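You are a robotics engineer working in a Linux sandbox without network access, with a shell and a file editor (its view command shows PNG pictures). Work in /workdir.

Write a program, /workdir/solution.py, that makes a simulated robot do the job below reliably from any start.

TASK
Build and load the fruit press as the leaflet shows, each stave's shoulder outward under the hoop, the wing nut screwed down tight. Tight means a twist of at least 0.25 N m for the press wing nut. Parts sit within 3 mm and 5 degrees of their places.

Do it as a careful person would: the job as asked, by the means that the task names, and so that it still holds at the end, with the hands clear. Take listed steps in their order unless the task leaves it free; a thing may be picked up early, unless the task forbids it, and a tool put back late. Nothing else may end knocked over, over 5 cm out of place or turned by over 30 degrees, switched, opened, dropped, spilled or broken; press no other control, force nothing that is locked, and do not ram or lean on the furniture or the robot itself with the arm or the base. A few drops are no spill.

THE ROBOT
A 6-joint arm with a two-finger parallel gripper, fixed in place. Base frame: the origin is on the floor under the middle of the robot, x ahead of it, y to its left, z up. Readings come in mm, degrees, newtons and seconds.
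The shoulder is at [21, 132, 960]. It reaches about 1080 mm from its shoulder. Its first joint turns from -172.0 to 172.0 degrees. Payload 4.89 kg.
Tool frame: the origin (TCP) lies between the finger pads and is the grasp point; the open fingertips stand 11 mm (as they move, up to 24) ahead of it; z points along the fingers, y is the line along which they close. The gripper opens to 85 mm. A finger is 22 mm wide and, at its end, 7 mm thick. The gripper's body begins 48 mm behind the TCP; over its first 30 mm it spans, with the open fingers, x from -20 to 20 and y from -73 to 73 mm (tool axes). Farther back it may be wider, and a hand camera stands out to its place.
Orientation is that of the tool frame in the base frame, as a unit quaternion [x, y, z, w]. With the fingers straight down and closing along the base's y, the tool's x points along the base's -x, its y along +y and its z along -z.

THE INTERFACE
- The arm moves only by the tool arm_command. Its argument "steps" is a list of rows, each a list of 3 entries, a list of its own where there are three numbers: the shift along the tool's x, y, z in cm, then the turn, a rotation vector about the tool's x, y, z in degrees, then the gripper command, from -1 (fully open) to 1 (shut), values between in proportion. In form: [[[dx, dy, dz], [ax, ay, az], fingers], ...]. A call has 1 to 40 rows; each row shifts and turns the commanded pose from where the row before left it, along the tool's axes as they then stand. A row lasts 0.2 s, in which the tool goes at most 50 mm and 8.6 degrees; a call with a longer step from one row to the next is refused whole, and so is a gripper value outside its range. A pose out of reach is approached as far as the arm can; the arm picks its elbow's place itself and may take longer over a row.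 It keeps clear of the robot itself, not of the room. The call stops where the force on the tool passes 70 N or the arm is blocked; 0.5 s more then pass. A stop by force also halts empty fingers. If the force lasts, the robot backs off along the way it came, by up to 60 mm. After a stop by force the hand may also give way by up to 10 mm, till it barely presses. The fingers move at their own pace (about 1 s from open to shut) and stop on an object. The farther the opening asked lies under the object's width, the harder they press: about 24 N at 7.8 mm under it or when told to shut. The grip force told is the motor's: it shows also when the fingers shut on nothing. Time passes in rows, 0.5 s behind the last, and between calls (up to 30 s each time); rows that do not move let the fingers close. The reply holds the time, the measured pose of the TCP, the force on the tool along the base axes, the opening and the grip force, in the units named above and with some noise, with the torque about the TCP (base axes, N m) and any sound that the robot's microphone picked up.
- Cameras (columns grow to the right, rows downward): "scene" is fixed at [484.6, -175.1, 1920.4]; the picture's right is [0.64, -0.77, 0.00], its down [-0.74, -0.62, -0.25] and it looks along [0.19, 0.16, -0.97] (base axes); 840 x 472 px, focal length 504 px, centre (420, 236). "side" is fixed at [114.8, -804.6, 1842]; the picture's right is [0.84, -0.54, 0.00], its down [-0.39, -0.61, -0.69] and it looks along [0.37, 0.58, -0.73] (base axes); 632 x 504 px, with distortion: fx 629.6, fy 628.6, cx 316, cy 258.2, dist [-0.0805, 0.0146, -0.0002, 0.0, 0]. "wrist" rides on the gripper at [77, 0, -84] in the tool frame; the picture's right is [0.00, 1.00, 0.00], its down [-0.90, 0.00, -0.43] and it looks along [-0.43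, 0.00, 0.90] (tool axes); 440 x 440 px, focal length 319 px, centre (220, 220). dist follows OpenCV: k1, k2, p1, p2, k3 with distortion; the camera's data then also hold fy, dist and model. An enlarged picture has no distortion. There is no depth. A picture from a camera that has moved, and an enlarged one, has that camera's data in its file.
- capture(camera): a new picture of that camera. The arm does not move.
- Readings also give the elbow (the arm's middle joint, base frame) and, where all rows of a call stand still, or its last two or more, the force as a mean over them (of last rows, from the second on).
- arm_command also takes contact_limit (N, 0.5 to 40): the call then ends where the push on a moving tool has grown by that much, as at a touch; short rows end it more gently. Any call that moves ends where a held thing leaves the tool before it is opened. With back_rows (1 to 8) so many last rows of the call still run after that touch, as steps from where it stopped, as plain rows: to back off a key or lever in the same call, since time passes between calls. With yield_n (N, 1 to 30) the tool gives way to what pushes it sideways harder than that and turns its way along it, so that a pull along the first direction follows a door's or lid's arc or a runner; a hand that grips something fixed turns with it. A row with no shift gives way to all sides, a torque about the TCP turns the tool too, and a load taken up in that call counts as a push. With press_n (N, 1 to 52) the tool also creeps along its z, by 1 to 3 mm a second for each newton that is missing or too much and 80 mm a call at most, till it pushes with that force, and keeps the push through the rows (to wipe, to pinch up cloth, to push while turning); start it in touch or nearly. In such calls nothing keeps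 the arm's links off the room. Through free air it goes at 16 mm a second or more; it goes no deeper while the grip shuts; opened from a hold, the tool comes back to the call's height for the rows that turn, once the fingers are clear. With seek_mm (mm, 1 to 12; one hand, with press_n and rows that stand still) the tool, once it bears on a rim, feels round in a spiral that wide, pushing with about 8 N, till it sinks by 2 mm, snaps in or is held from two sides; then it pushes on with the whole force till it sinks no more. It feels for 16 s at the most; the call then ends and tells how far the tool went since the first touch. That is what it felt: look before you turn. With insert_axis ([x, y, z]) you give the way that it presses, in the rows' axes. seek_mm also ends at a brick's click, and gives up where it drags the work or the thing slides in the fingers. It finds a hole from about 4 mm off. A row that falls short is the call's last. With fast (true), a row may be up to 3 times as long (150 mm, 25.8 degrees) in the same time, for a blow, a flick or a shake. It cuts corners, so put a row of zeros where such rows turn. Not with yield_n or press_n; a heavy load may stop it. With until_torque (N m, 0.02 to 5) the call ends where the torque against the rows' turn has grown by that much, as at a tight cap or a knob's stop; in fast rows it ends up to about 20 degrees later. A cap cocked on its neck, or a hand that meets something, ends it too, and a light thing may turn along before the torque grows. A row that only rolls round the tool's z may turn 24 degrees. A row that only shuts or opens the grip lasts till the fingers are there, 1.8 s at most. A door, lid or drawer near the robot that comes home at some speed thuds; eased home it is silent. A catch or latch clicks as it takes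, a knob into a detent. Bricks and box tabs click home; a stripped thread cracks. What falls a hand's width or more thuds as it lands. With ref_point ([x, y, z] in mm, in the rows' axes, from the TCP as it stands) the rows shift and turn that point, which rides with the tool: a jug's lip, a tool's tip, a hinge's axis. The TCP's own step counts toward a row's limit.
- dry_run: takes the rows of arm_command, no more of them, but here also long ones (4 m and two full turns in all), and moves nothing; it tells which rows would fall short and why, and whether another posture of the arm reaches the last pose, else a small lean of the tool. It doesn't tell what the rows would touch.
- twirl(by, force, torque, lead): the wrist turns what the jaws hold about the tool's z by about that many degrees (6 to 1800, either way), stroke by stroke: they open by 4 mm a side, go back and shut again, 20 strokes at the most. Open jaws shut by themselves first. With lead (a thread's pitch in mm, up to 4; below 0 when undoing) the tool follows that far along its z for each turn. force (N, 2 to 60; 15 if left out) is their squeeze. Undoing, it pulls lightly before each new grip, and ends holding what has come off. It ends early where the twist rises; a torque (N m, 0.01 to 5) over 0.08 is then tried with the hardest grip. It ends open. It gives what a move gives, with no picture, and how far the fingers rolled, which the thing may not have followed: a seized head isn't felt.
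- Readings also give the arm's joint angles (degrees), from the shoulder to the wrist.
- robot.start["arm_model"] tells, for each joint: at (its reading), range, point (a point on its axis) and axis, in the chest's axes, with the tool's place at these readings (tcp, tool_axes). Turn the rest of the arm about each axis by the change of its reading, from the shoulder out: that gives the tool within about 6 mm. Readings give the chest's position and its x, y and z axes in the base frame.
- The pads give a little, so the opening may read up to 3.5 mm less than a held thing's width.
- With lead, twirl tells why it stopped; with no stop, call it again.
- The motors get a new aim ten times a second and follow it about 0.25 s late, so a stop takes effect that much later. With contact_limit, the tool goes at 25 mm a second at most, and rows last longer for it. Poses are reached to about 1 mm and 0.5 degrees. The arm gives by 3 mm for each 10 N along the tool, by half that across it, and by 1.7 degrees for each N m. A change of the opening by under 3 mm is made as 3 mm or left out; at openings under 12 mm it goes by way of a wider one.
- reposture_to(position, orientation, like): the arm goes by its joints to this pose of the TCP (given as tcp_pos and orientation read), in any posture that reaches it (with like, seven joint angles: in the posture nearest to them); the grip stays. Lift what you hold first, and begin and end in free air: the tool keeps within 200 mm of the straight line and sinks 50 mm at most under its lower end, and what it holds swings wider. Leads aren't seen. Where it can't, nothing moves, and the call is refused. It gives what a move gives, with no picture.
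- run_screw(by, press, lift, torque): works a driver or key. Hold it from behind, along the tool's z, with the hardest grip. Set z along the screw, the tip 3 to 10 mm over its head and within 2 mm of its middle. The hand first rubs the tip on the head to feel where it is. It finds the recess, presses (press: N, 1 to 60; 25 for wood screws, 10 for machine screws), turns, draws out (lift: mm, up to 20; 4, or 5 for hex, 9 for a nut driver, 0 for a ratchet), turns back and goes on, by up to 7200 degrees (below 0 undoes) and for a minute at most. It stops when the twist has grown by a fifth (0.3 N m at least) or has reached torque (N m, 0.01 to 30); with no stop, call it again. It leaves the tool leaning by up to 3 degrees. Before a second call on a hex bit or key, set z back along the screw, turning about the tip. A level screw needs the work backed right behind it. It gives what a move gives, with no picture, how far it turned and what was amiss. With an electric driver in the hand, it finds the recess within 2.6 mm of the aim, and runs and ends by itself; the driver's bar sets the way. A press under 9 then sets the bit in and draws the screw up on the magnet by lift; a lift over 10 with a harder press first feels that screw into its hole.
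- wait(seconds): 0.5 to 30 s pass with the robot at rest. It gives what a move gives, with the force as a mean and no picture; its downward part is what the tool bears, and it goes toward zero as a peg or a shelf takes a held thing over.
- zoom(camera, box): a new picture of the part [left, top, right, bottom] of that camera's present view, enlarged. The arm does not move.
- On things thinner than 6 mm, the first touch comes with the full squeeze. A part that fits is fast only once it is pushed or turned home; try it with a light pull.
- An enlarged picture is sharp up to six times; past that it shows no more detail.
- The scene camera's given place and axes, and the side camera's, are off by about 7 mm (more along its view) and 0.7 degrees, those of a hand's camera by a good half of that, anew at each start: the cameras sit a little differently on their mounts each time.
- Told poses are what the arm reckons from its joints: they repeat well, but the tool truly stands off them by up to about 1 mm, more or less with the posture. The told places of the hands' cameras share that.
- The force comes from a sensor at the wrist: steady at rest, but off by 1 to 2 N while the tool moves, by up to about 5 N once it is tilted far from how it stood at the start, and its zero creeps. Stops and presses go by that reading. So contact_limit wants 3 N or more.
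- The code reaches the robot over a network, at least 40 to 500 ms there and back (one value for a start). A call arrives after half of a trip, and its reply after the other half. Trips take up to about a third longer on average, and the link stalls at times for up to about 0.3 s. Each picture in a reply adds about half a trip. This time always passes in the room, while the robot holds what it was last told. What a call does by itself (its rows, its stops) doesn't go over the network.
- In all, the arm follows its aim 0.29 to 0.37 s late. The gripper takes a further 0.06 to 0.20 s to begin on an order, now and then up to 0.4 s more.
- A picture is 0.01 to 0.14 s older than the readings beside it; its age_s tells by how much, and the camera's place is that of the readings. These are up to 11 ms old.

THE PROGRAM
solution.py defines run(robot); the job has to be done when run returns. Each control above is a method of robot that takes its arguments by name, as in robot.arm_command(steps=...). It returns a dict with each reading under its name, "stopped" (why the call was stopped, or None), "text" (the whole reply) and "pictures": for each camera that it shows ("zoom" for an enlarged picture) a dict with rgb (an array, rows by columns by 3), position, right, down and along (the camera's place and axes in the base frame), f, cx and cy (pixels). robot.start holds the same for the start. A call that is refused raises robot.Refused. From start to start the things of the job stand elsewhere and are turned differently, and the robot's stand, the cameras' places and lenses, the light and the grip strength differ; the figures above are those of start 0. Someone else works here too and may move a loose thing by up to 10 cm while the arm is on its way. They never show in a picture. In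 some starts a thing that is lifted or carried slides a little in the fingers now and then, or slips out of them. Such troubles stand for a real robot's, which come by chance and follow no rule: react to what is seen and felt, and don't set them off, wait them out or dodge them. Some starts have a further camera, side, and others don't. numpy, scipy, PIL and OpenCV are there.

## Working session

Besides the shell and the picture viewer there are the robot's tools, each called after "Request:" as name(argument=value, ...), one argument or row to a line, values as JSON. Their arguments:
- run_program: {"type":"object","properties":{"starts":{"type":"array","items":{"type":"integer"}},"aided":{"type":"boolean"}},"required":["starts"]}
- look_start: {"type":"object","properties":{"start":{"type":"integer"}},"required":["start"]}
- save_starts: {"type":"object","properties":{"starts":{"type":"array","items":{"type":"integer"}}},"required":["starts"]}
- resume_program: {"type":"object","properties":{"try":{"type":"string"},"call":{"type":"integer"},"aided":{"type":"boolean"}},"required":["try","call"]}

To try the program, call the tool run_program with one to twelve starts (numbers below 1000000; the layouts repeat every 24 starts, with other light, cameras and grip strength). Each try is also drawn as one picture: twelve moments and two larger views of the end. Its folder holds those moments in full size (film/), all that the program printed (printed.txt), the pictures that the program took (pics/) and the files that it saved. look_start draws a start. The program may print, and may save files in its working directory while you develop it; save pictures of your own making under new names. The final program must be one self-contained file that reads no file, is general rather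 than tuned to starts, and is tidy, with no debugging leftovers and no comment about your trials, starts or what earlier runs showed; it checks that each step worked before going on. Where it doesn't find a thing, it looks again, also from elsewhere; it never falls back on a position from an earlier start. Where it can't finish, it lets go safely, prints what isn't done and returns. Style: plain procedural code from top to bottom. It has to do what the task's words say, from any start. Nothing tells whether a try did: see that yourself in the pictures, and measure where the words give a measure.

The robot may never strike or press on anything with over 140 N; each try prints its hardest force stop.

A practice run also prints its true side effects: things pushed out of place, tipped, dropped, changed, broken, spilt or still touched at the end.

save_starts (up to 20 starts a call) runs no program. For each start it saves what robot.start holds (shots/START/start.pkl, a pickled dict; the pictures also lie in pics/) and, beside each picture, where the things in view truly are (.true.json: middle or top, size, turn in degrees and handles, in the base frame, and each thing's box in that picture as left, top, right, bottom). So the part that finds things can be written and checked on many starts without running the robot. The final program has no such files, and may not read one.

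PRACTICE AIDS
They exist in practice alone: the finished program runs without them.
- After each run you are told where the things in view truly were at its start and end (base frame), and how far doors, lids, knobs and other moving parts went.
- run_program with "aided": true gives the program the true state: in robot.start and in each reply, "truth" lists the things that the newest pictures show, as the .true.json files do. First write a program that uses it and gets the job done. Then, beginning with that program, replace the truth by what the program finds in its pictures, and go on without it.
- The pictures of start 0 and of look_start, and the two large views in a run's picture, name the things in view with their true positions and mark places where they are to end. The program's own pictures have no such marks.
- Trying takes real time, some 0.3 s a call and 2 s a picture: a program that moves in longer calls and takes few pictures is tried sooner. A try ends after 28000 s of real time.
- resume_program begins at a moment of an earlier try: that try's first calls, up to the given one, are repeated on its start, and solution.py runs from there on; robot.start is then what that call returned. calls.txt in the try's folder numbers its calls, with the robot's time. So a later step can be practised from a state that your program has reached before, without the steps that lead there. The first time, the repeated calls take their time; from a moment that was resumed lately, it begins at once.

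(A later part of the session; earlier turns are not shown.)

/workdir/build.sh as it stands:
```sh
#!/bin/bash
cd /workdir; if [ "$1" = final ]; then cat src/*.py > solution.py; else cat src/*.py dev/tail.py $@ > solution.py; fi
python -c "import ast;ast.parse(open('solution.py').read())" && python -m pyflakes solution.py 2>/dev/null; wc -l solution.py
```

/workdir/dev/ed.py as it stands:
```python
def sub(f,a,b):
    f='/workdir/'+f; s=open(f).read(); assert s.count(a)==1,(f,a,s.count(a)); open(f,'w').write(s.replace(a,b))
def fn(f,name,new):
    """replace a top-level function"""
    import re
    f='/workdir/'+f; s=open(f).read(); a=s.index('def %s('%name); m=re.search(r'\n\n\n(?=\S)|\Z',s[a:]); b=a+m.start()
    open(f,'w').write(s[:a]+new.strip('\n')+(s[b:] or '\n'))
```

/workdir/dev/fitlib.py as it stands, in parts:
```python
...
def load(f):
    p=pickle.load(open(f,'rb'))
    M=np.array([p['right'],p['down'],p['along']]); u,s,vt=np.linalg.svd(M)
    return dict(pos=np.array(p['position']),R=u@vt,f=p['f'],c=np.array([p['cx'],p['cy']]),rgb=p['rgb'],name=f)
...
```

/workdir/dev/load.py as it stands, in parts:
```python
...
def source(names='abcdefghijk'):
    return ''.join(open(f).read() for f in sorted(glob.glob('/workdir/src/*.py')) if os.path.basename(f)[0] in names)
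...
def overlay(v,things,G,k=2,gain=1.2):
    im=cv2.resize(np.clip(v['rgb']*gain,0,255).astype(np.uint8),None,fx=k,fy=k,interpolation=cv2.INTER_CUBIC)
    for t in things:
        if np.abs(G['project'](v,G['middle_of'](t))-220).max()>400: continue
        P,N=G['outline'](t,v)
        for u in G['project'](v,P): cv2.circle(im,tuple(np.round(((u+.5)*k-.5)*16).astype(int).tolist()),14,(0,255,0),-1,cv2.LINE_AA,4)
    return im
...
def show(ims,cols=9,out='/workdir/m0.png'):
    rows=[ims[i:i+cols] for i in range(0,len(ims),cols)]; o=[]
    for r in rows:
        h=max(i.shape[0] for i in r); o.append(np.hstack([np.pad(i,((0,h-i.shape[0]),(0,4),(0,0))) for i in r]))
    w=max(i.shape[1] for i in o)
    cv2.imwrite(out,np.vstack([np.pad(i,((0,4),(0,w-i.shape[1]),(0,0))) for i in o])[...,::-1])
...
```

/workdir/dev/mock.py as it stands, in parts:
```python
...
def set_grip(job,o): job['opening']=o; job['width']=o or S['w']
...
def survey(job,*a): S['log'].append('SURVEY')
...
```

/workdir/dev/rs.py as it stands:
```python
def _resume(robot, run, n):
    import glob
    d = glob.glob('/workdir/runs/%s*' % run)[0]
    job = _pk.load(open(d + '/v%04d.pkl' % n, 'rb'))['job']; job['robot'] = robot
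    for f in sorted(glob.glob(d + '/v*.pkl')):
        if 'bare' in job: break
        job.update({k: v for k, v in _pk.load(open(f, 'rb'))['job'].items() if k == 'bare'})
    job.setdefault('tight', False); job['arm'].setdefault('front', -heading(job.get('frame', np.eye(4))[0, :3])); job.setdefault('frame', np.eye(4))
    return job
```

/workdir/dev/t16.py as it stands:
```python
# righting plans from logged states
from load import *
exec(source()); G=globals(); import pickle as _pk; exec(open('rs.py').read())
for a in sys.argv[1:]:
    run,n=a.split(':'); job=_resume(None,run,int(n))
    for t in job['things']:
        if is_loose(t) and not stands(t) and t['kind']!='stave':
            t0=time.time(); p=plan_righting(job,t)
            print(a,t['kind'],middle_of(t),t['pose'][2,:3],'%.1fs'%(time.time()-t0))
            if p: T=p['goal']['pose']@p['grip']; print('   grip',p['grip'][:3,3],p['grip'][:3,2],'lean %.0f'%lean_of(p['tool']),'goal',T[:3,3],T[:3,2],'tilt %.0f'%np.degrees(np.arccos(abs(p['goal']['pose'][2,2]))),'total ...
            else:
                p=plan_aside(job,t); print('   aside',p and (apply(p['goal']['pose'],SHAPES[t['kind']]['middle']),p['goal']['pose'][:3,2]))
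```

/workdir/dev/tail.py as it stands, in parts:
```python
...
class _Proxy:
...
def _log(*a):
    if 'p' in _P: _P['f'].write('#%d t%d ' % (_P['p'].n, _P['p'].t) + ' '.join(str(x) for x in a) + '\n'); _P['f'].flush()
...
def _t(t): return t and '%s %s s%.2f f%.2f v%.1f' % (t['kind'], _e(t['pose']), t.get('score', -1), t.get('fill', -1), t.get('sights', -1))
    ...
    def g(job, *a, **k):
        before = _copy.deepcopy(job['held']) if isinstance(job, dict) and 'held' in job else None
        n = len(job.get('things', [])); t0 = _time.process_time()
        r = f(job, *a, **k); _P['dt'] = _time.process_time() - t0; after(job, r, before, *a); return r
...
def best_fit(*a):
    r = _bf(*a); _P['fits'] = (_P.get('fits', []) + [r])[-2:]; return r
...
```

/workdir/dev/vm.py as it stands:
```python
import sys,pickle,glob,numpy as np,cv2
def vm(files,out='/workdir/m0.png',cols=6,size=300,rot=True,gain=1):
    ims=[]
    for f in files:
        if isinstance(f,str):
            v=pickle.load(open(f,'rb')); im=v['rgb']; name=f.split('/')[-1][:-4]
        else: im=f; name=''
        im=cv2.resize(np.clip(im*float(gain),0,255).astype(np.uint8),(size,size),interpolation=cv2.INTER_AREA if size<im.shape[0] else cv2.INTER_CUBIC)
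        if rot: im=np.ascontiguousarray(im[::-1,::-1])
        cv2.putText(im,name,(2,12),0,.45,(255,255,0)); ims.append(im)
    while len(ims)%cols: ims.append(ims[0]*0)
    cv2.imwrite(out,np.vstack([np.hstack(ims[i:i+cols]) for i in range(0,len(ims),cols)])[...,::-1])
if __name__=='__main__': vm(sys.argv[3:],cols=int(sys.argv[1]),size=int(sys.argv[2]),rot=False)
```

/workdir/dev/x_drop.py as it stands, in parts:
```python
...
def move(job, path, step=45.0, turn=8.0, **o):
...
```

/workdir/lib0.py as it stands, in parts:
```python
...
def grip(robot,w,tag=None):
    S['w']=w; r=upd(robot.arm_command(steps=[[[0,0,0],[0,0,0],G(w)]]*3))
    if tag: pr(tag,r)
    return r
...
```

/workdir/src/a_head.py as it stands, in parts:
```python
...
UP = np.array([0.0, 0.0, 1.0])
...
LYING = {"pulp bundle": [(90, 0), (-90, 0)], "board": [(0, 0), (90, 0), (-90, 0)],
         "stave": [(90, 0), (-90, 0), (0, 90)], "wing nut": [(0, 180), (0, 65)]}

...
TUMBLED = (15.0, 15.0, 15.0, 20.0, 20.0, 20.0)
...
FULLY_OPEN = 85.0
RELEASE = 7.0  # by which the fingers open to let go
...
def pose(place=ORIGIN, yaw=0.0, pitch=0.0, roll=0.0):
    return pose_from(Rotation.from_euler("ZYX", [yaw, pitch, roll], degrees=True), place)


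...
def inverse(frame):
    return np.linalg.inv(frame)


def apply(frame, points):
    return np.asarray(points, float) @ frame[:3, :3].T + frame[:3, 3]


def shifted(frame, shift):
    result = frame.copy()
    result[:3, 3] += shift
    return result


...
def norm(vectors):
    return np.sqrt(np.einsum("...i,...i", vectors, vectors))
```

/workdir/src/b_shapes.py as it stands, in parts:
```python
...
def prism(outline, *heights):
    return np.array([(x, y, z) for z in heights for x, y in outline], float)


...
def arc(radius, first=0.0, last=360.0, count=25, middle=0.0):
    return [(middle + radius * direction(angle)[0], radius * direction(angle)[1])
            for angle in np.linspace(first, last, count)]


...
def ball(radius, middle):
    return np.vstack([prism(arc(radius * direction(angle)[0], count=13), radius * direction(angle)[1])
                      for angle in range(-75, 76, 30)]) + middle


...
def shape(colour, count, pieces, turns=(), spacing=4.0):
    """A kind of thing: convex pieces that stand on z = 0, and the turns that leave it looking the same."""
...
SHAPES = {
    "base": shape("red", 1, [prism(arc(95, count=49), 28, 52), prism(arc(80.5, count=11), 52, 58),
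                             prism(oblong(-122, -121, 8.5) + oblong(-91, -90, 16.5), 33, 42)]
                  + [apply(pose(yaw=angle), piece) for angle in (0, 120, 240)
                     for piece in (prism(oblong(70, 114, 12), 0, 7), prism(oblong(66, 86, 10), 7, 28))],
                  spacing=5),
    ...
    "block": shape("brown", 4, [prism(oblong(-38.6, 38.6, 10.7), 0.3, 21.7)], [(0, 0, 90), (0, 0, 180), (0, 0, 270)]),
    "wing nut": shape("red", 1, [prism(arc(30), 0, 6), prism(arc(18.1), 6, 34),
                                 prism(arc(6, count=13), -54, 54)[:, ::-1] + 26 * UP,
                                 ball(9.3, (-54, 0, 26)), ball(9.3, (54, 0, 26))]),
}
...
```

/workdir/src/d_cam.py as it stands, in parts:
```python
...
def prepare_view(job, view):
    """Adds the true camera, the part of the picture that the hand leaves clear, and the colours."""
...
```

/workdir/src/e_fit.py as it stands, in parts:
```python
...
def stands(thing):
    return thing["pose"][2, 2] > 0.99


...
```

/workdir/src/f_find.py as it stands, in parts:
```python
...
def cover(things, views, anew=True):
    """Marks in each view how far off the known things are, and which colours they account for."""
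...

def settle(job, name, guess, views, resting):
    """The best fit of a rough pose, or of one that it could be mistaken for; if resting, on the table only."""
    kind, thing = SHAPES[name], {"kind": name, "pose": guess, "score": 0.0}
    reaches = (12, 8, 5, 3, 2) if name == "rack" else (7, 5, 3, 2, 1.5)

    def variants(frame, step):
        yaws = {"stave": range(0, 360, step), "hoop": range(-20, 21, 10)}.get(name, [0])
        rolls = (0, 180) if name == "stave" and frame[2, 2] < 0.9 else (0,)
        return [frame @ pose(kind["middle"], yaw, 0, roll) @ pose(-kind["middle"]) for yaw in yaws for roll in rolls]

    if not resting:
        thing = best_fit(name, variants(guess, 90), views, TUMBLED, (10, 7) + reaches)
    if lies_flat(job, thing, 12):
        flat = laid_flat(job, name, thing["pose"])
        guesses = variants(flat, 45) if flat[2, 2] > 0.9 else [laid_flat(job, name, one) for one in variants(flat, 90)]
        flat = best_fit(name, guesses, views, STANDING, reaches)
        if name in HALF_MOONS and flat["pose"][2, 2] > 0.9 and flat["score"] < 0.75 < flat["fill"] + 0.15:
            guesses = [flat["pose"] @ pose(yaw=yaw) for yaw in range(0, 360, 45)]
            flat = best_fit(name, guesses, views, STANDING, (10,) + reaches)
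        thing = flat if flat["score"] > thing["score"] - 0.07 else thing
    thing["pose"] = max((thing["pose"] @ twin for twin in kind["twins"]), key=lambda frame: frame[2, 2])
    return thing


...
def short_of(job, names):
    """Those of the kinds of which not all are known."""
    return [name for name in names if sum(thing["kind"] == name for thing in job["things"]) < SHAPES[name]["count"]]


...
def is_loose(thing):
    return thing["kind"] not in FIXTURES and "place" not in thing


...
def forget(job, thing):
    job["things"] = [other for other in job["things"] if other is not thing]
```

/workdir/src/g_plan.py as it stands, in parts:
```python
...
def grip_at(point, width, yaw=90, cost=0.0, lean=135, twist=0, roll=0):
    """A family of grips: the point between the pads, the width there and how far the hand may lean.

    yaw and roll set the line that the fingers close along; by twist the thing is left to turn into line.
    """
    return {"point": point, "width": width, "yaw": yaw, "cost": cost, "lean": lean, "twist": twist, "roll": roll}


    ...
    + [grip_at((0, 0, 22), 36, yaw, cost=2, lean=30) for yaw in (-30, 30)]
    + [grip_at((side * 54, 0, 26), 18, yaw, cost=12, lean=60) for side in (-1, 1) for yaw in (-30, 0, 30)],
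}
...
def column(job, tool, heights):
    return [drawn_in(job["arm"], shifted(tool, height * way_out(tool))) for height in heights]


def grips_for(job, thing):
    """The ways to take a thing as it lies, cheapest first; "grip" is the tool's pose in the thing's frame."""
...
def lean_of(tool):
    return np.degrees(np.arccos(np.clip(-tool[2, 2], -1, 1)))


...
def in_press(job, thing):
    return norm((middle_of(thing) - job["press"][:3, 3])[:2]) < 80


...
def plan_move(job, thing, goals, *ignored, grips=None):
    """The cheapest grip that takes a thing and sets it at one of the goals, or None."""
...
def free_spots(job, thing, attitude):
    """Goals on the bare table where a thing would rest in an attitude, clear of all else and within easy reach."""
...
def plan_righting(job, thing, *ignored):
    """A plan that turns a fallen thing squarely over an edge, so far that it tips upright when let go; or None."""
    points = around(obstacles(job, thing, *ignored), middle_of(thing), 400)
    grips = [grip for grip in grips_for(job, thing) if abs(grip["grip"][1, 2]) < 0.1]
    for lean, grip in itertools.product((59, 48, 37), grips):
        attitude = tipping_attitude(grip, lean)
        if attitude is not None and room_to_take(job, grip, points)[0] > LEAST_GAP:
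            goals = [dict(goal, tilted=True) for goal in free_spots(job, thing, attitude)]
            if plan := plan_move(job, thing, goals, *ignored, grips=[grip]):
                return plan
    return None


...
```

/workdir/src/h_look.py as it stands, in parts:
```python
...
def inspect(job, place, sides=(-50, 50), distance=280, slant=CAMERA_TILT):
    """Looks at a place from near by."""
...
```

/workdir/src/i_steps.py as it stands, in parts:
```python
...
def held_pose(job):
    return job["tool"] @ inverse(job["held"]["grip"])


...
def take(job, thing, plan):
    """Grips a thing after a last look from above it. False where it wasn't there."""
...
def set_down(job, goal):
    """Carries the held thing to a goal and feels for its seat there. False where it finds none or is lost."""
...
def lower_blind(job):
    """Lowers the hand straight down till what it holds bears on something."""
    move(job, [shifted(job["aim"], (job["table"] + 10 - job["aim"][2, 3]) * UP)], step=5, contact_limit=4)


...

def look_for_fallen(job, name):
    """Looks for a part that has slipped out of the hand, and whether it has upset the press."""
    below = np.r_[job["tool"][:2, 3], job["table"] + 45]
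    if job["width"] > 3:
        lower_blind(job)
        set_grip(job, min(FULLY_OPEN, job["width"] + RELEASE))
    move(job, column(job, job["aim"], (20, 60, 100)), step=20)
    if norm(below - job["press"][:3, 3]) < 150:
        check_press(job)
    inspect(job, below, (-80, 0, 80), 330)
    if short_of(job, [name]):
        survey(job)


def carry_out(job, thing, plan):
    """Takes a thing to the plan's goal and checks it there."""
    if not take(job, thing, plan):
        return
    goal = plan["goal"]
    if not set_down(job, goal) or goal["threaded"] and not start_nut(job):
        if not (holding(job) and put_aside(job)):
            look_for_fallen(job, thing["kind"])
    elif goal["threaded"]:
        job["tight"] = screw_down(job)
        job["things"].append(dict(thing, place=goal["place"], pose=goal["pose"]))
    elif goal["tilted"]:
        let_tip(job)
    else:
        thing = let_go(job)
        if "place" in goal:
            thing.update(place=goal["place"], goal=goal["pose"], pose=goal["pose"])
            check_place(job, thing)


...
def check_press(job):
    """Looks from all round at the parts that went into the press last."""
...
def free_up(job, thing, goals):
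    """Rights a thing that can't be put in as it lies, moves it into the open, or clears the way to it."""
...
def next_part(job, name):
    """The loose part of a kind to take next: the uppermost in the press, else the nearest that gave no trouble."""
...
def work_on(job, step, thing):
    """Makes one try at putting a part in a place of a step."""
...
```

```bash
cd /workdir; ./lg 041 'truth|flat|TAKE|lower|!!|PUSH|plan|make|END' 200
```

```text
#8 truth [('pulp', [661.0, -70.0, 813.0], 0), ('pulp', [516.0, 215.0, 760.0], 90)]
#8 flat down
#8 make_way 2s pulp bundle [541.7 230.1 759.][-178.2 -89.4 -153.4] s0.85 True
#13 TAKE True pulp bundle [541.7 230.1 759.][-178.2 -89.4 -153.4] s0.85 grip [23.8 0. 30.][-90. -0. 90.] w61 o83 c26.1 -> [684.8 500.6 749.8][180. -31. 0.] w 62.1
#18 lower True [-0.2 -0.2 -0.6]
#31 truth [('pulp', [661.0, -70.0, 813.0], 0), ('pulp', [681.0, 500.0, 771.0], 180)]
#36 TAKE True pulp bundle [679.8 500.2 739.9][179.9 -0. -0.] s0.86 grip [0. 0. 59.5][-90. 0. -180.] w41 o63 c12.1 -> [722.6 500.6 753.2][180. 48. 0.] w 40.8
#41 lower True [0.3 0.2 0.4]
#49 PUSHED
#57 truth [('pulp', [661.0, -70.0, 813.0], 0), ('pulp', [674.0, 498.0, 760.0], 90)]
#57 flat up
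#57 make_way 1s pulp bundle [704.1 498.6 758.2][93.8 84. -87.3] s0.82 True
#63 TAKE True pulp bundle [704.1 498.6 758.2][93.8 84. -87.3] s0.82 grip [-23.8 0. 30.][-90. 0. -90.] w61 o83 c26.7 -> [504.3 226.5 749.1][-45. 31. -0.] w 62.1
#68 lower True [0.2 -0.3 -0.3]
#81 truth [('pulp', [661.0, -70.0, 813.0], 0), ('pulp', [497.0, 232.0, 771.0], 180)]
#86 TAKE True pulp bundle [497.2 232.3 739.9][-45. 0. -0.] s0.86 grip [0. 0. 59.5][-90. 0. 180.] w41 o63 c12.9 -> [537.6 215.6 754.2][0. -48. 0.] w 40.8
#91 lower True [-1.2 -0.1 -0.8]
#99 PUSHED
#107 truth [('pulp', [661.0, -70.0, 813.0], 0), ('pulp', [489.0, 215.0, 760.0], 90)]
#107 flat down
#107 make_way 1s pulp bundle [519.4 214.3 758.][0.2 -88.1 -1.3] s0.85 True
#112 TAKE True pulp bundle [519.4 214.3 758.][0.2 -88.1 -1.3] s0.85 grip [23.8 0. 30.][-90. 0. 90.] w61 o83 c26.0 -> [684.8 500.6 749.8][180. -31. 0.] w 62.4
#117 lower True [-0.5 0.4 -0.3]
#130 truth [('pulp', [661.0, -70.0, 813.0], 0), ('pulp', [680.0, 500.0, 771.0], 180)]
#135 TAKE True pulp bundle [678.9 499.9 739.9][-179.7 -0. -0.] s0.85 grip [-0. 0. 59.5][-90. 0. 180.] w41 o63 c12.1 -> [722.6 500.6 753.2][180. 48. 0.] w 41.1
#140 lower True [0. -0.6 0.4]
#148 PUSHED
#156 truth [('pulp', [661.0, -70.0, 813.0], 0), ('pulp', [674.0, 498.0, 760.0], 90)]
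#156 flat up
#156 make_way 1s pulp bundle [704. 499.3 758.2][94.2 83.9 -86.2] s0.81 True
#162 TAKE True pulp bundle [704. 499.3 758.2][94.2 83.9 -86.2] s0.81 grip [-23.8 0. 30.][-90. -0. -90.] w61 o83 c26.7 -> [504.3 226.5 749.1][-45. 31. -0.] w 62.1
#167 lower True [0.2 0.2 -0.1]
#180 truth [('pulp', [661.0, -70.0, 813.0], 0), ('pulp', [497.0, 232.0, 771.0], 180)]
#185 TAKE True pulp bundle [497.1 232.5 739.9][-45.1 0. -0.] s0.90 grip [0. 0. 59.5][-90. 0. 180.] w41 o63 c12.8 -> [537.6 215.6 754.2][0. -48. 0.] w 40.8
#190 lower True [-0.6 -0.6 -0.9]
#198 PUSHED
#206 truth [('pulp', [661.0, -70.0, 813.0], 0), ('pulp', [489.0, 214.0, 760.0], 90)]
#206 flat down
#206 make_way 2s pulp bundle [519.7 213.9 757.8][-3.1 -88.1 2.] s0.85 True
#211 TAKE True pulp bundle [519.7 213.9 757.8][-3.1 -88.1 2.] s0.85 grip [23.8 0. 30.][-90. -0. 90.] w61 o83 c26.1 -> [684.8 500.6 749.8][180. -31. 0.] w 62.4
#216 lower True [0.1 -0. -0.5]
#229 truth [('pulp', [661.0, -70.0, 813.0], 0), ('pulp', [679.0, 499.0, 771.0], 180)]
#234 TAKE True pulp bundle [678.1 499.5 739.9][-179.2 -0. -0.] s0.86 grip [-0. 0. 59.5][-90. 0. 180.] w41 o63 c12.1 -> [722.6 500.6 753.2][180. 48. 0.] w 41.1
#239 lower True [-0.7 -0. -0.2]
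#247 PUSHED
#255 truth [('pulp', [661.0, -70.0, 813.0], 0), ('pulp', [676.0, 498.0, 760.0], 90)]
#255 flat up
#255 make_way 1s pulp bundle [705.1 499.1 758.3][93.8 83.9 -86.2] s0.82 True
#261 TAKE True pulp bundle [705.1 499.1 758.3][93.8 83.9 -86.2] s0.82 grip [-23.8 0. 30.][-90. 0. -90.] w61 o83 c26.7 -> [504.3 226.5 749.1][-45. 31. -0.] w 62.1
#266 lower True [0.1 0.2 -0.1]
#279 truth [('pulp', [661.0, -70.0, 813.0], 0), ('pulp', [499.0, 232.0, 771.0], 180)]
#279 END cpu 33
```

```bash
cd /workdir; cat > /tmp/e1.py <<'EOF'
import sys; sys.path.insert(0,'dev')
from ed import *
sub('src/f_find.py', '''    thing["pose"] = max((thing["pose"] @ twin for twin in kind["twins"]), key=lambda frame: frame[2, 2])
    return thing
''', '''    name_top(thing, guess)
    return thing
''')
sub('src/f_find.py', '''def settle(job, name, guess, views, resting):''', '''def name_top(thing, before):
    """Of a thing's poses that look the same, takes the upright one, or else the nearest to a pose from before."""
    thing["pose"] = max((thing["pose"] @ twin for twin in SHAPES[thing["kind"]]["twins"]),
                        key=lambda frame: 4 * frame[2, 2] + np.sum(frame[:3, :3] * before[:3, :3]))


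def settle(job, name, guess, views, resting):''')
fn('src/i_steps.py', 'look_for_fallen', '''def look_for_fallen(job, grip):
    """Looks for a part that has slipped out of a grip, and whether it has upset the press."""
    below, lost = np.r_[job["tool"][:2, 3], job["table"] + 45], job["tool"] @ inverse(grip["grip"])
    if job["width"] > 3:
        lower_blind(job)
        set_grip(job, min(FULLY_OPEN, job["width"] + RELEASE))
    move(job, column(job, job["aim"], (20, 60, 100)), step=20)
    if norm(below - job["press"][:3, 3]) < 150:
        check_press(job)
    inspect(job, below, (-80, 0, 80), 330)
    if short_of(job, [grip["kind"]]):
        survey(job)
    for thing in job["things"]:
        if thing["kind"] == grip["kind"] and is_loose(thing):
            name_top(thing, lost)
''')
sub('src/i_steps.py', 'look_for_fallen(job, thing["kind"])', 'look_for_fallen(job, plan)')
EOF
python /tmp/e1.py; cat dev/x_drop.py dev/x_res.py; ls runs | tail -22; ./lg 037_start52 'STEP|wing'
```

```text
_R = np.random.default_rng(int(_time.time())); _D = {'p': {'stave': 0.35, 'pulp bundle': 0.0, 'board': 0.4, 'block': 0.4, 'hoop': 0.6, 'wing nut': 0.6}}
_move0 = move
def move(job, path, step=45.0, turn=8.0, **o):
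    h = job['held']
    if h and step == 21 and not o and not h.get('rolled'):
        h['rolled'] = 1
        if h['moves'] == 1 and not _D.get(h['kind'] + 'last') and _R.random() < _D['p'][h['kind']] and len(path) > 5:
            _D[h['kind'] + 'last'] = 1
            k = int(_R.integers(3, min(len(path), 24)))
            if not _move0(job, path[:k], step): return False
            job['opening'] = min(85, job['width'] + 14)
            _move0(job, path[k:k + 2] or path[-1:], step)
            set_grip(job, job['opening']); set_grip(job, 0); job['aim'] = job['tool']
            _log('!! INJECT', h['kind'], job['tool'][:3, 3].round(), 'foot', round(held_pose(job)[2, 3] - job['table']), 'r', round(norm((job['tool'] - job['press'])[:2, 3])), 'w', job['width'])
            return False
        _D[h['kind'] + 'last'] = 0
    return _move0(job, path, step, turn, **o)
RUN = ('023_start32', 314); UNTIL = 2
exec(open('/workdir/dev/rs.py').read())
def _test(robot):
    job = _resume(robot, *RUN)
    for s in list(STEPS)[UNTIL:]: del STEPS[s]
    build(job)
027_start30
028_start30
029_start31
030_start32
031_start12
031_start13
031_start14
031_start15
032_start14
034_start38
035_start38
036_start38
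037_start49
037_start50
037_start51
037_start52
037_start53
037_start54
038_start53
039_start53
040_start53
041_start53
#88 STEP the pulp bundles True
#128 STEP the boards True
#297 STEP the staves True
#317 STEP the hoop True
#373 STEP the lower blocks True
#413 STEP the upper blocks True
#422 TAKE True wing nut [741.6 -299.7 740.5][16.2 -0. -0.] s0.92 grip [0. -0. 34.1][180. 0. 180.] w36 o58 c3.0 -> 0 w 36.0
#505 STEP the wing nut True
```

```bash
cd /workdir; ls runs/037_start52/v04[0-2]*; cat > dev/x_nut.py <<'EOF'
RUN = ('037_start52', 413)
exec(open('/workdir/dev/rs.py').read())
def _tr(robot): _log('truth', [(t['name'][:4], t['centre'], t['tilt']) for t in robot.truth or [] if 'nut' in t['name']])
_st = study
def study(job, t):
    r = _st(job, t); _tr(job['robot']); return r
def _test(robot):
    job = _resume(robot, *RUN)
    for t in job['things']:
        if 'goal' in t and 'place' not in t and in_press(job, t): _log('loose in press', _t(t))
    t = next_part(job, 'wing nut'); study(job, t)
    grips = [g for g in grips_for(job, t) if not g['rough'] and g['cost'] < 5 and lean_of(g['tool']) > 55]
    plan = None
    for pitch in (118, -118, 105, -105):
        plan = plan or plan_move(job, t, free_spots(job, t, pose(pitch=pitch)), grips=grips)
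    if not plan: return _log('no plan')
    if take(job, t, plan) and set_down(job, plan['goal']):
        place = apply(held_pose(job), SHAPES['wing nut']['middle'])
        set_grip(job, 70); job['held'] = None
        move(job, [shifted(job['aim'], -50 * job['aim'][:3, 2]), shifted(job['aim'], -50 * job['aim'][:3, 2] + 80 * UP)], step=10)
        inspect(job, place, (-80, 0, 80), 300); _log('PUSHED'); _tr(robot)
    for k in range(6):
        t = next_part(job, 'wing nut')
        if not t: survey(job); continue
        if not study(job, t): continue
        if stands(t): break
        free_up(job, t, [])
EOF
./build.sh dev/x_nut.py
```

```text
runs/037_start52/v0405.pkl
runs/037_start52/v0411.pkl
runs/037_start52/v0413.pkl
runs/037_start52/v0415.pkl
runs/037_start52/v0417.pkl
runs/037_start52/v0419.pkl
runs/037_start52/v0425.pkl
1963 solution.py
```

Request:
resume_program(
  try="037_start52",
  call=413,
  aided=true,
)

```text
start 52: the program ran to its end; ended at 1303 s after 130 calls; force stops 0; side effects: none; picture: runs/042_start52/film.png
truly, at the start (base frame, mm): oak stave middle [799.0, 11.0, 792.0], turned 29.0 degrees; oak stave middle [961.0, 121.0, 792.0], turned 108.0 degrees; oak stave middle [659.0, -11.0, 792.0], turned -17.0 degrees; oak stave middle [648.0, -109.0, 792.0], turned 31.0 degrees; oak stave middle [1020.0, 294.0, 792.0], turned -47.0 degrees; oak stave middle [690.0, 363.0, 792.0], turned 150.0 degrees; oak stave middle [621.0, 347.0, 792.0], turned -144.0 degrees; oak stave middle [703.0, -8.0, 792.0], turned 37.0 degrees; oak stave middle [785.0, 188.0, 792.0], turned 8.0 degrees; oak stave middle [759.0, 61.0, 792.0], turned 109.0 degrees; pulp bundle middle [917.0, 10.0, 771.0], turned 71.0 degrees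; half-moon board middle [695.0, 204.0, 747.0], turned -77.0 degrees; pulp bundle middle [673.0, 127.0, 771.0], turned 94.0 degrees; half-moon board middle [738.0, 300.0, 747.0], turned -89.0 degrees; press block middle [632.0, -468.0, 751.0], turned -77.0 degrees; press block middle [994.0, -304.0, 751.0], turned 26.0 degrees
truly, at the end (base frame, mm): oak stave middle [848.0, -48.0, 835.0], turned 54.0 degrees; oak stave middle [772.0, -49.0, 834.0], turned 126.0 degrees; oak stave middle [848.0, -152.0, 834.0], turned -54.0 degrees; oak stave middle [871.0, -120.0, 834.0], turned -18.0 degrees; oak stave middle [810.0, -164.0, 834.0], turned -90.0 degrees; oak stave middle [749.0, -120.0, 835.0], turned -162.0 degrees; oak stave middle [773.0, -152.0, 834.0], turned -126.0 degrees; oak stave middle [871.0, -80.0, 835.0], turned 18.0 degrees; oak stave middle [749.0, -81.0, 834.0], turned 162.0 degrees; oak stave middle [810.0, -36.0, 834.0], turned 90.0 degrees; pulp bundle middle [810.0, -70.0, 813.0], turned 90.0 degrees; half-moon board middle [811.0, -131.0, 851.0], turned -90.0 degrees; pulp bundle middle [810.0, -130.0, 813.0], turned -90.0 degrees; half-moon board middle [811.0, -69.0, 851.0], turned 90.0 degrees; press block middle [790.0, -100.0, 869.0], turned -90.0 degrees; press block middle [811.0, -80.0, 891.0], turned 0.0 degrees
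```

```bash
cd /workdir; ./lg 042 . 200
```

```text
#4 inspect 0s [742. -300.] [2, 4] wi90 
#4 truth []
#9 TAKE True wing nut [741.5 -299.7 740.5][16.2 -0. -0.] s0.90 grip [-65.6 -0. 32.7][-0. -60. 180.] w18 o40 c24.2 -> [736.5 -341.6 809.4][-45. 62. 180.] w 18.8
#11 carry True 0.9s [695. -299. 864.]
#12 held wi [11.3 -0. 8.3][-0. -2.4 -0.] w 18.8 err SLID
#14 lower True [-0.3 -0.6 -0.]
#22 inspect 1s [726. -330.] [18, 20, 22] short ['wing nut']
#22 PUSHED
#22 truth []
#46 survey 5s  ba62 sp0 le69 ra78 wi53
#50 inspect 1s [815. -379.] [48, 50] short ['wing nut']
#50 truth []
#74 survey 5s  ba62 sp0 le69 ra78 wi50
#78 inspect 0s [815. -379.] [76, 78] wi51 
#86 inspect 1s [813. -380.] [80, 82, 84, 86] wi63 
#86 truth []
#94 inspect 1s [812. -379.] [88, 90, 92, 94] wi64 
#94 truth []
#94 make_way 0s wing nut [795.9 -380.7 769.2][98.9 8.6 113.6] s0.64 False
#106 inspect 1s [828. -468.] [102, 104, 106] short ['wing nut']
#106 drag None wing nut [809.7 -467.3 771.8][101.7 23.6 101.4] s0.03
#130 survey 7s  ba62 sp0 le69 ra78 wi78
#130 END cpu 33
```

```bash
cd /workdir; cat dev/t9.py; cd dev; python t9.py 042:20 042:80 042:84 042:92 042:104 042:128 2>&1 | tail -5
```

```text
from load import *
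exec(source()); G=globals(); ims=[]
for a in sys.argv[1:]:
    r,n=a.split(':'); d=glob.glob('/workdir/runs/%s*'%r)[0]
    v=pickle.load(open(d+'/v%04d.pkl'%int(n),'rb')); job=v['job']; prepare_view(job,v)
    T=[t for t in job['things'] if t['kind'] not in ('base','spindle')]
    ims.append(overlay(v,T,G,int(os.environ.get('K',1))))
    if os.environ.get('L'): ims.append(labels(v))
show(ims,4)
```

View /workdir/m0.png

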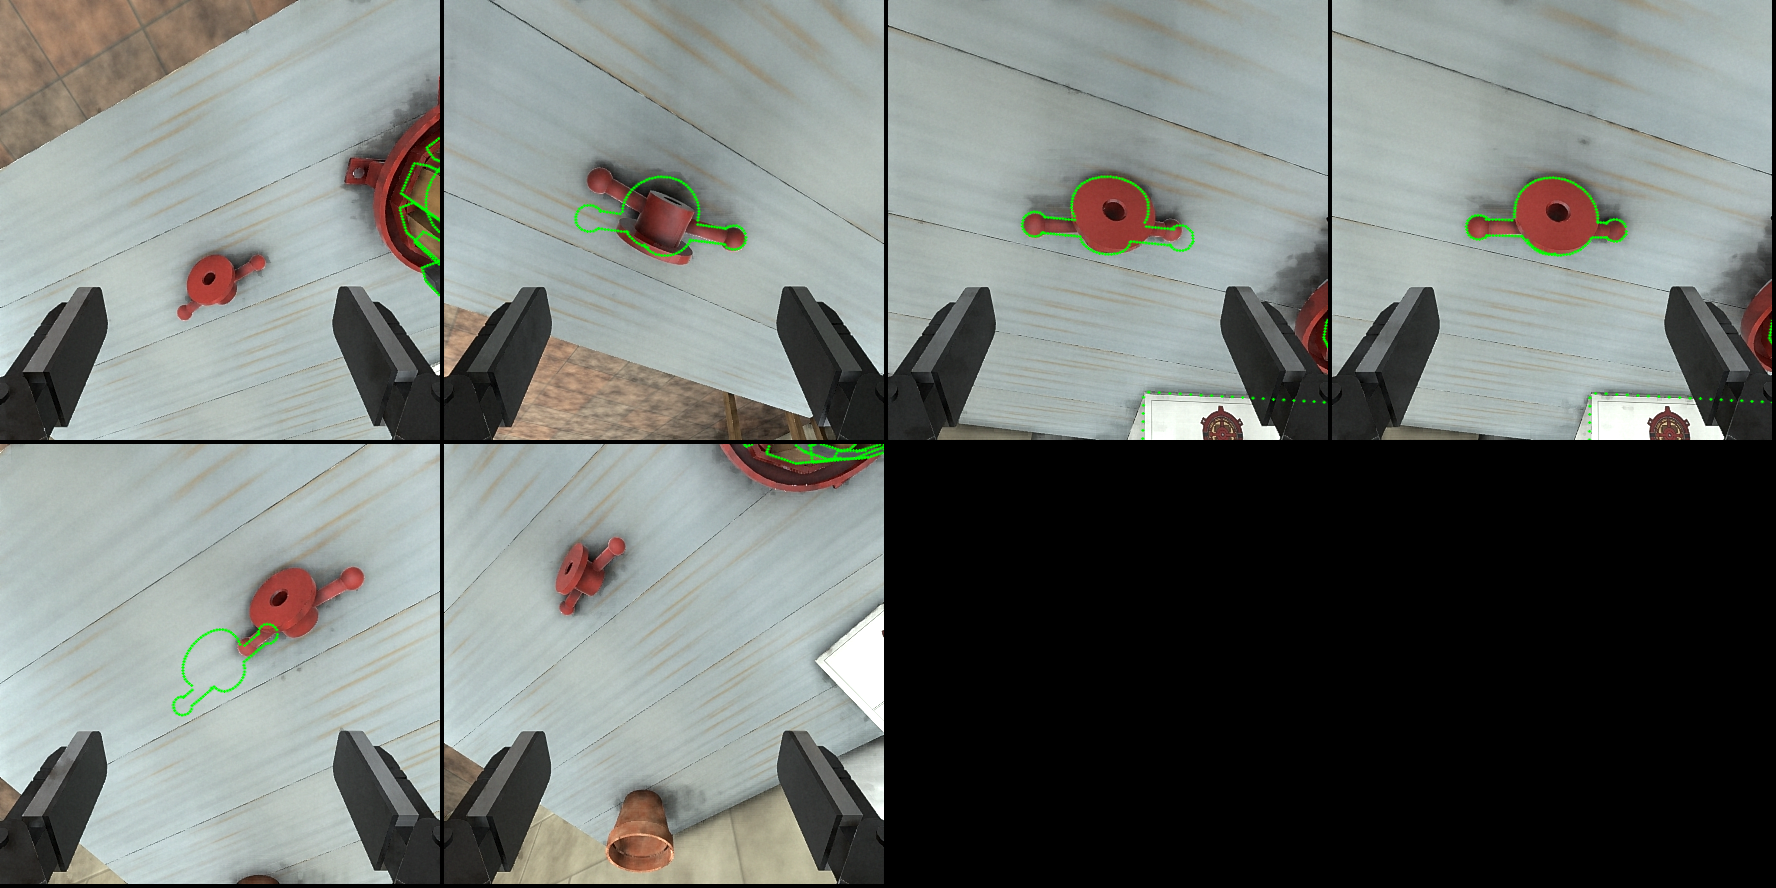

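```bash
cd /workdir/dev; cat load.py | head -40; cat > t17.py <<'EOF'
from load import *
exec(source()); G=globals()
d=glob.glob('/workdir/runs/042*')[0]; V=[]
for n in (88,90,92,94):
    v=pickle.load(open(d+'/v%04d.pkl'%n,'rb')); job=v['job']; prepare_view(job,v); V.append(v)
cover([],V)
t=[t for t in job['things'] if t['kind']=='wing nut'][0]
def mk(z0,z1,L,R,H,F,T,rb=9.3,rr=6):
    rods=[np.vstack([prism(arc(rr,count=13),0)[:, ::-1]+z0*UP, prism(arc(rr,count=13),s*L)[:, ::-1]+z1*UP]) for s in (-1,1)]
    return shape("red",1,[prism(arc(F),0,T),prism(arc(R),T,H),*rods,ball(rb,(-L,0,z1)),ball(rb,(L,0,z1))],spacing=30)
p=np.array([26,26,54,18.1,34,30,6,9.3,6.]); P=t['pose']
def sc(p):
    SHAPES['wing nut']=mk(*p); f=best_fit('wing nut',[P],V,TUMBLED,(5,3,2,1.5,1)); return f['score'],f['pose']
best,P=sc(p); print(best)
for step in (4,2,1,0.5):
  for rep in range(2):
    for i in range(len(p)):
        for s in (step,-step):
            q=p.copy(); q[i]+=s*(0.5 if i>6 else 1); b,Q=sc(q)
            if b>best+0.002: best,P,p=b,Q,q
  print(step,round(best,3),p,Rotation.from_matrix(P[:3,:3]).as_euler('ZYX',degrees=True))
sc(p); show([overlay(v,[dict(t,pose=P)],G,2) for v in V],2)
EOF
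python t17.py
```

```text
import sys,glob,pickle,os,time
import numpy as np
np.set_printoptions(suppress=True,precision=2,linewidth=170)
sys.path.insert(0,'/workdir/dev')
from vm import vm
def source(names='abcdefghijk'):
    return ''.join(open(f).read() for f in sorted(glob.glob('/workdir/src/*.py')) if os.path.basename(f)[0] in names)
def views(d): return [dict(pickle.load(open(f,'rb')),name=f) for f in sorted(glob.glob(str(d)+'/v*.pkl'))]
import cv2
def truth_things(V,G):
    T={}
    for v in V:
        for t in v['truth'] or []: T[(t['name'],tuple(t['centre']))]=t
    o=[]
    for t in T.values():
        k={'oak stave':'stave','pulp bundle':'pulp bundle','half-moon board':'board','press block':'block'}[t['name']]
        o.append({'kind':k,'pose':G['pose']((t['centre'][0],t['centre'][1],t['foot_top_z'][0]),t['yaw'])})
    return o
def overlay(v,things,G,k=2,gain=1.2):
    im=cv2.resize(np.clip(v['rgb']*gain,0,255).astype(np.uint8),None,fx=k,fy=k,interpolation=cv2.INTER_CUBIC)
    for t in things:
        if np.abs(G['project'](v,G['middle_of'](t))-220).max()>400: continue
        P,N=G['outline'](t,v)
        for u in G['project'](v,P): cv2.circle(im,tuple(np.round(((u+.5)*k-.5)*16).astype(int).tolist()),14,(0,255,0),-1,cv2.LINE_AA,4)
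    return im
PAL={'table':(128,128,128),'dark':(0,0,0),'white':(255,255,255),'red':(255,0,0),'pale':(255,255,120),'oak':(0,200,0),'brown':(0,80,255)}
def labels(v):
    im=sum(v['colours'][k][...,None]*np.array(c) for k,c in PAL.items())
    return (im*(.4+.6*v['clear'][...,None])+(1-v['clear'][...,None])*np.array([60,0,60])).clip(0,255).astype(np.uint8)
def start(s,G):
    cal=pickle.load(open('/workdir/dev/cal.pkl','rb')); V=views('/workdir/data/%d'%s)
    X=np.vstack([G['log_colours'](v['rgb'])[60:280].reshape(-1,3)[::7,:2] for v in V[5:10]]); w=np.median(X,0)
    for r in(.1,.05,.03): w=np.median(X[np.linalg.norm(X-w,axis=1)<r],0)
    job={'mount':cal[s][0],'cast':w,'base':cal[s][1],'table':cal[s][1][2,3]}
    for v in V: G['prepare_view'](job,v)
    return job,V
def rect(v,G,o,ex,ey,xr,yr,res,grid=10,gain=1.2):
    xs=np.arange(xr[0],xr[1],res); ys=np.arange(yr[1],yr[0],-res); X,Y=np.meshgrid(xs,ys)
    P=np.array(o,float)+X[...,None]*np.array(ex,float)+Y[...,None]*np.array(ey,float)
    u=G['project'](v,P).astype(np.float32)
0.6375027950137588
4 0.761 [22.  30.  54.  18.1 38.  30.  10.   9.3  6. ] [ 98.53   8.64 110.61]
2 0.837 [22.  28.  54.  18.1 36.  30.   8.   9.3  6. ] [ 98.62   8.81 113.21]
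1 0.841 [23.  28.  54.  18.1 36.  30.   8.   9.3  6. ] [ 98.58   8.86 113.21]
0.5 0.848 [22.5 28.  54.  18.1 36.5 30.   8.   9.3  6. ] [ 98.61   8.91 112.92]
```

View /workdir/m0.png

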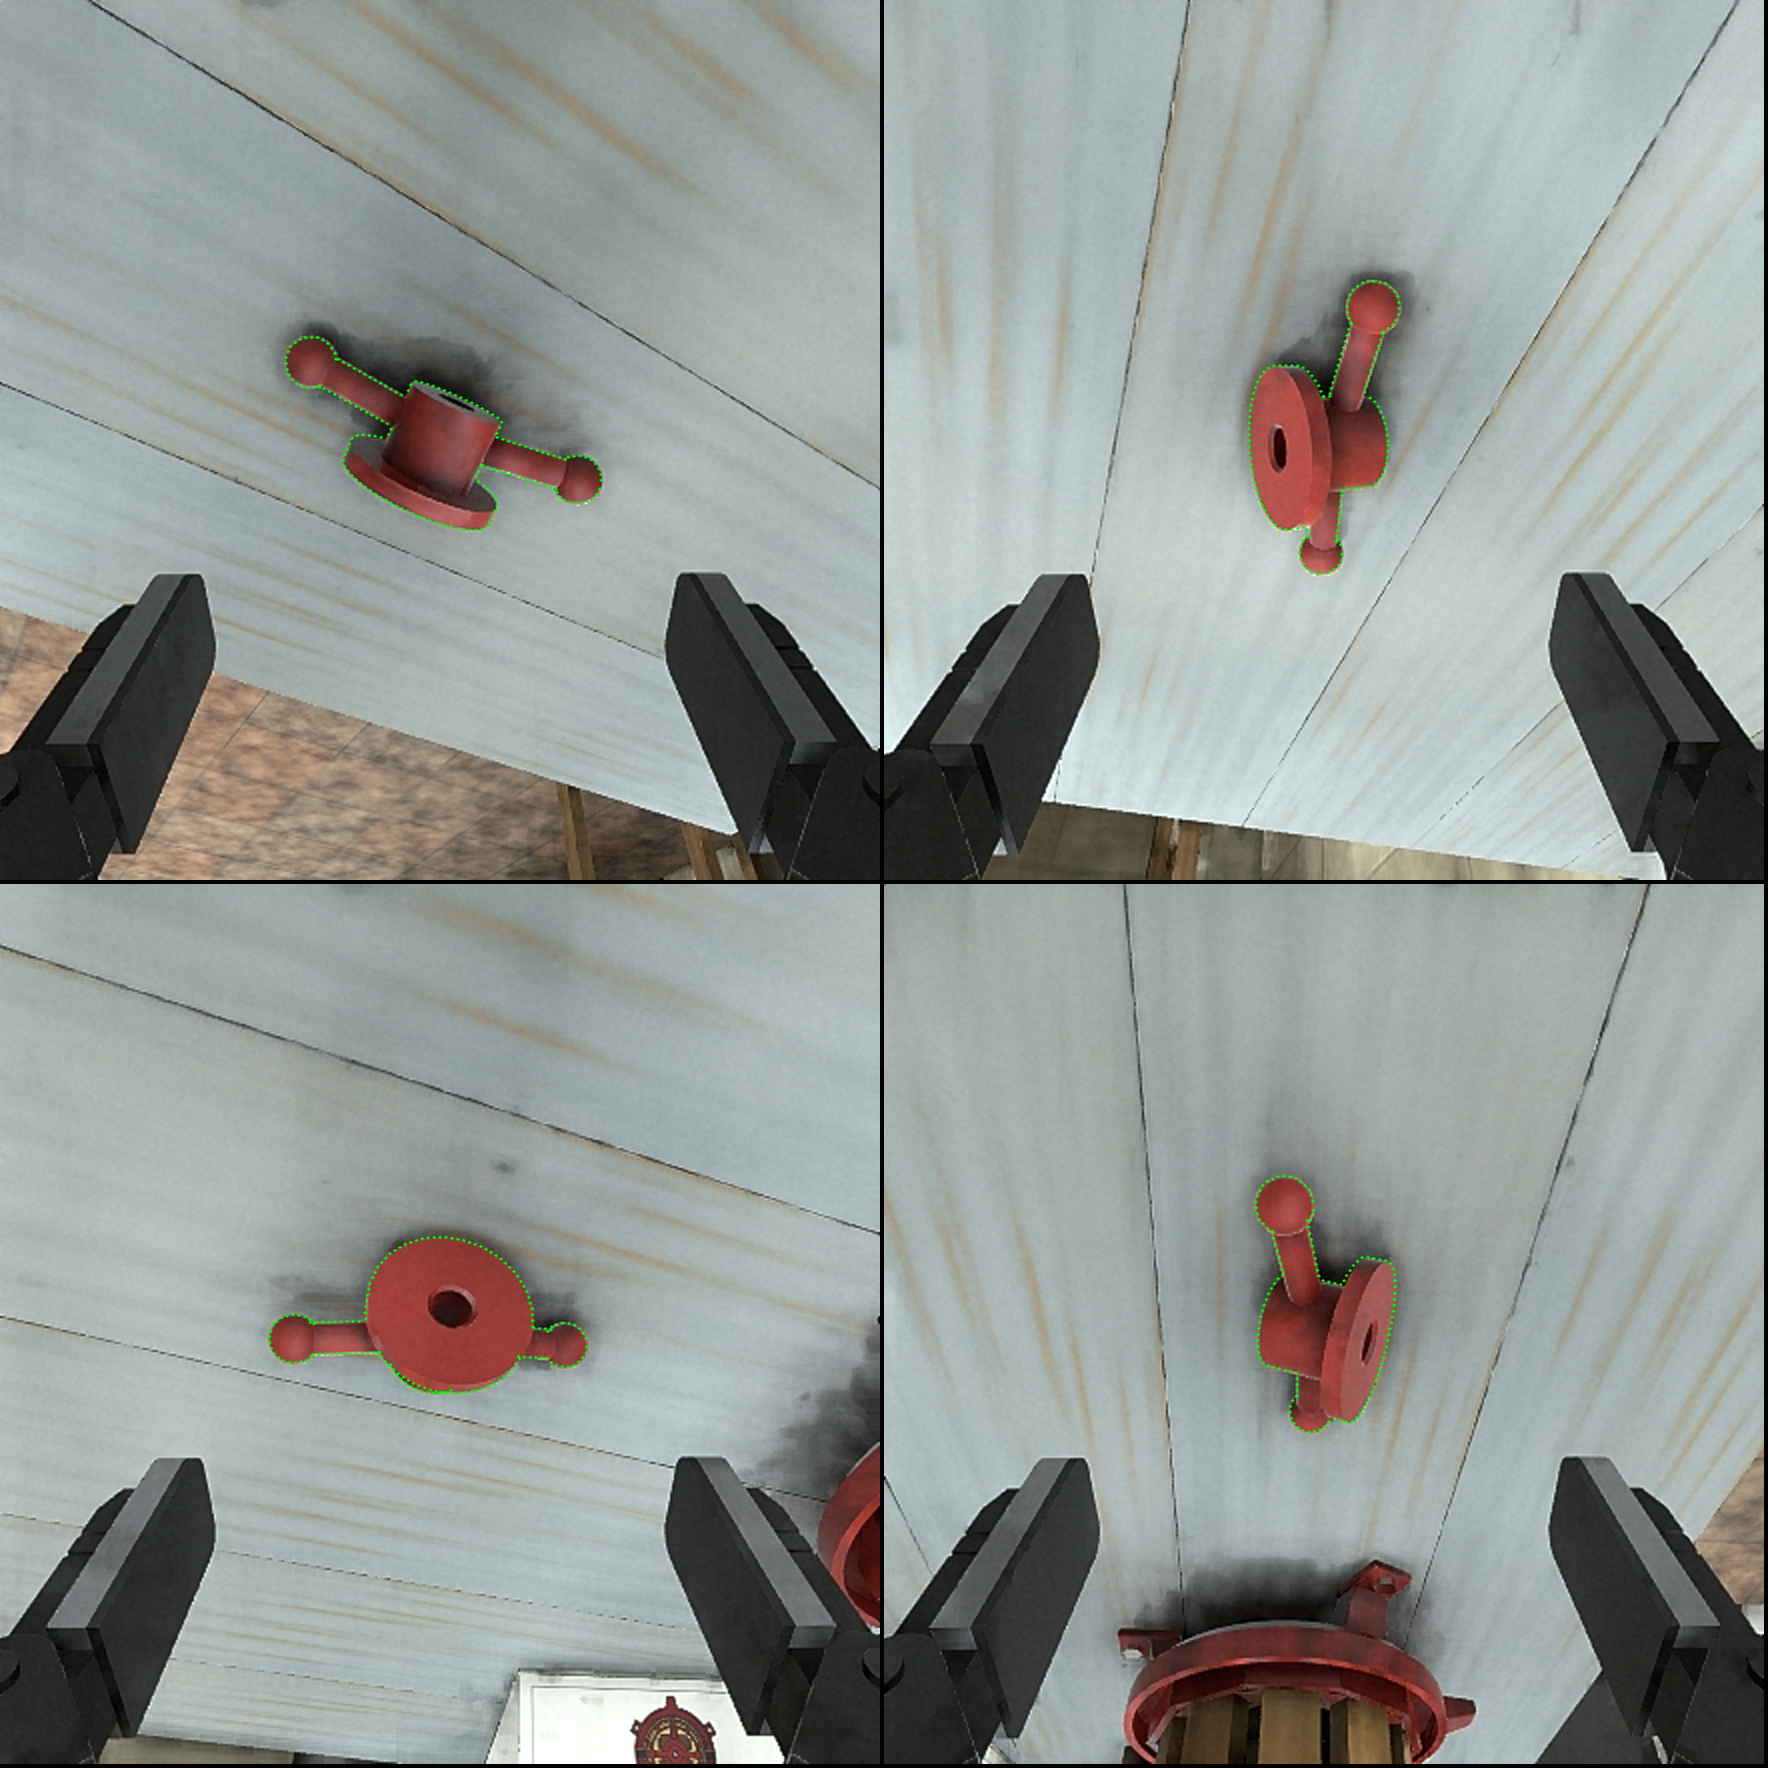

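```bash
cd /workdir; cat > /tmp/e1.py <<'EOF'
import sys; sys.path.insert(0,'dev')
from ed import *
sub('src/b_shapes.py', '''    "wing nut": shape("red", 1, [prism(arc(30), 0, 6), prism(arc(18.1), 6, 34),
                                 prism(arc(6, count=13), -54, 54)[:, ::-1] + 26 * UP,
                                 ball(9.3, (-54, 0, 26)), ball(9.3, (54, 0, 26))]),''',
'''    "wing nut": shape("red", 1, [prism(arc(30), 0, 7.5), prism(arc(18.1), 7.5, 36),
                                 ball(9.3, (-54, 0, 27.5)), ball(9.3, (54, 0, 27.5))]
                      + [np.vstack([prism(arc(6, count=13, middle=22), 0),
                                    prism(arc(6, count=13, middle=27.5), end)])[:, ::-1] for end in (-54, 54)]),''')
sub('src/a_head.py', '"wing nut": [(0, 180), (0, 65)]', '"wing nut": [(0, 180), (0, 113)]')
sub('src/g_plan.py', '''    + [grip_at((side * 54, 0, 26), 18, yaw,''', '''    + [grip_at((0, y, 18), 36, 0, cost=9, lean=180, roll=90) for y in (-15, 15)]
    + [grip_at((side * 54, 0, 27), 18, yaw,''')
sub('src/g_plan.py', '''    grips = [grip for grip in grips_for(job, thing) if abs(grip["grip"][1, 2]) < 0.1]
''', '''    grips = [grip for grip in grips_for(job, thing) if abs(grip["grip"][1, 2]) < 0.1 or grip["kind"] == "wing nut"]
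''')
EOF
python /tmp/e1.py; tail -3 runs/042*/calls.txt | cut -c1-150; wc -l runs/042*/calls.txt; cd dev; python t16.py 042:94; cd ..
cat > dev/x_nut.py <<'EOF'
RUN = ('042_start52', 94)
exec(open('/workdir/dev/rs.py').read())
def _test(robot):
    job = _resume(robot, *RUN)
    forget(job, next_part(job, 'wing nut')); inspect(job, np.array([810, -380, 760.]), (-80, 0, 80), 330)
    for k in range(6):
        t = next_part(job, 'wing nut')
        if not t: survey(job); continue
        if not study(job, t): continue
        if stands(t): work_on(job, 'the wing nut', t); break
        free_up(job, t, [])
EOF
./build.sh dev/x_nut.py
```

```text
541 1299.6 s capture
542 1302.4 s arm_command
543 1302.5 s capture
543 runs/042_start52/calls.txt
042:94 wing nut [ 812.71 -379.24  762.13] [-0.15  0.91 -0.4 ] 0.3s
   grip [ 0.   27.12 18.  ] [-0. -1.  0.] lean 25 goal [ 707.17 -430.64  785.34] [ 0.86 -0.   -0.52] tilt 31 total 19.5 finger 6 merit 0.0 down [-0.   -0.52 -0.86]
1949 solution.py
```

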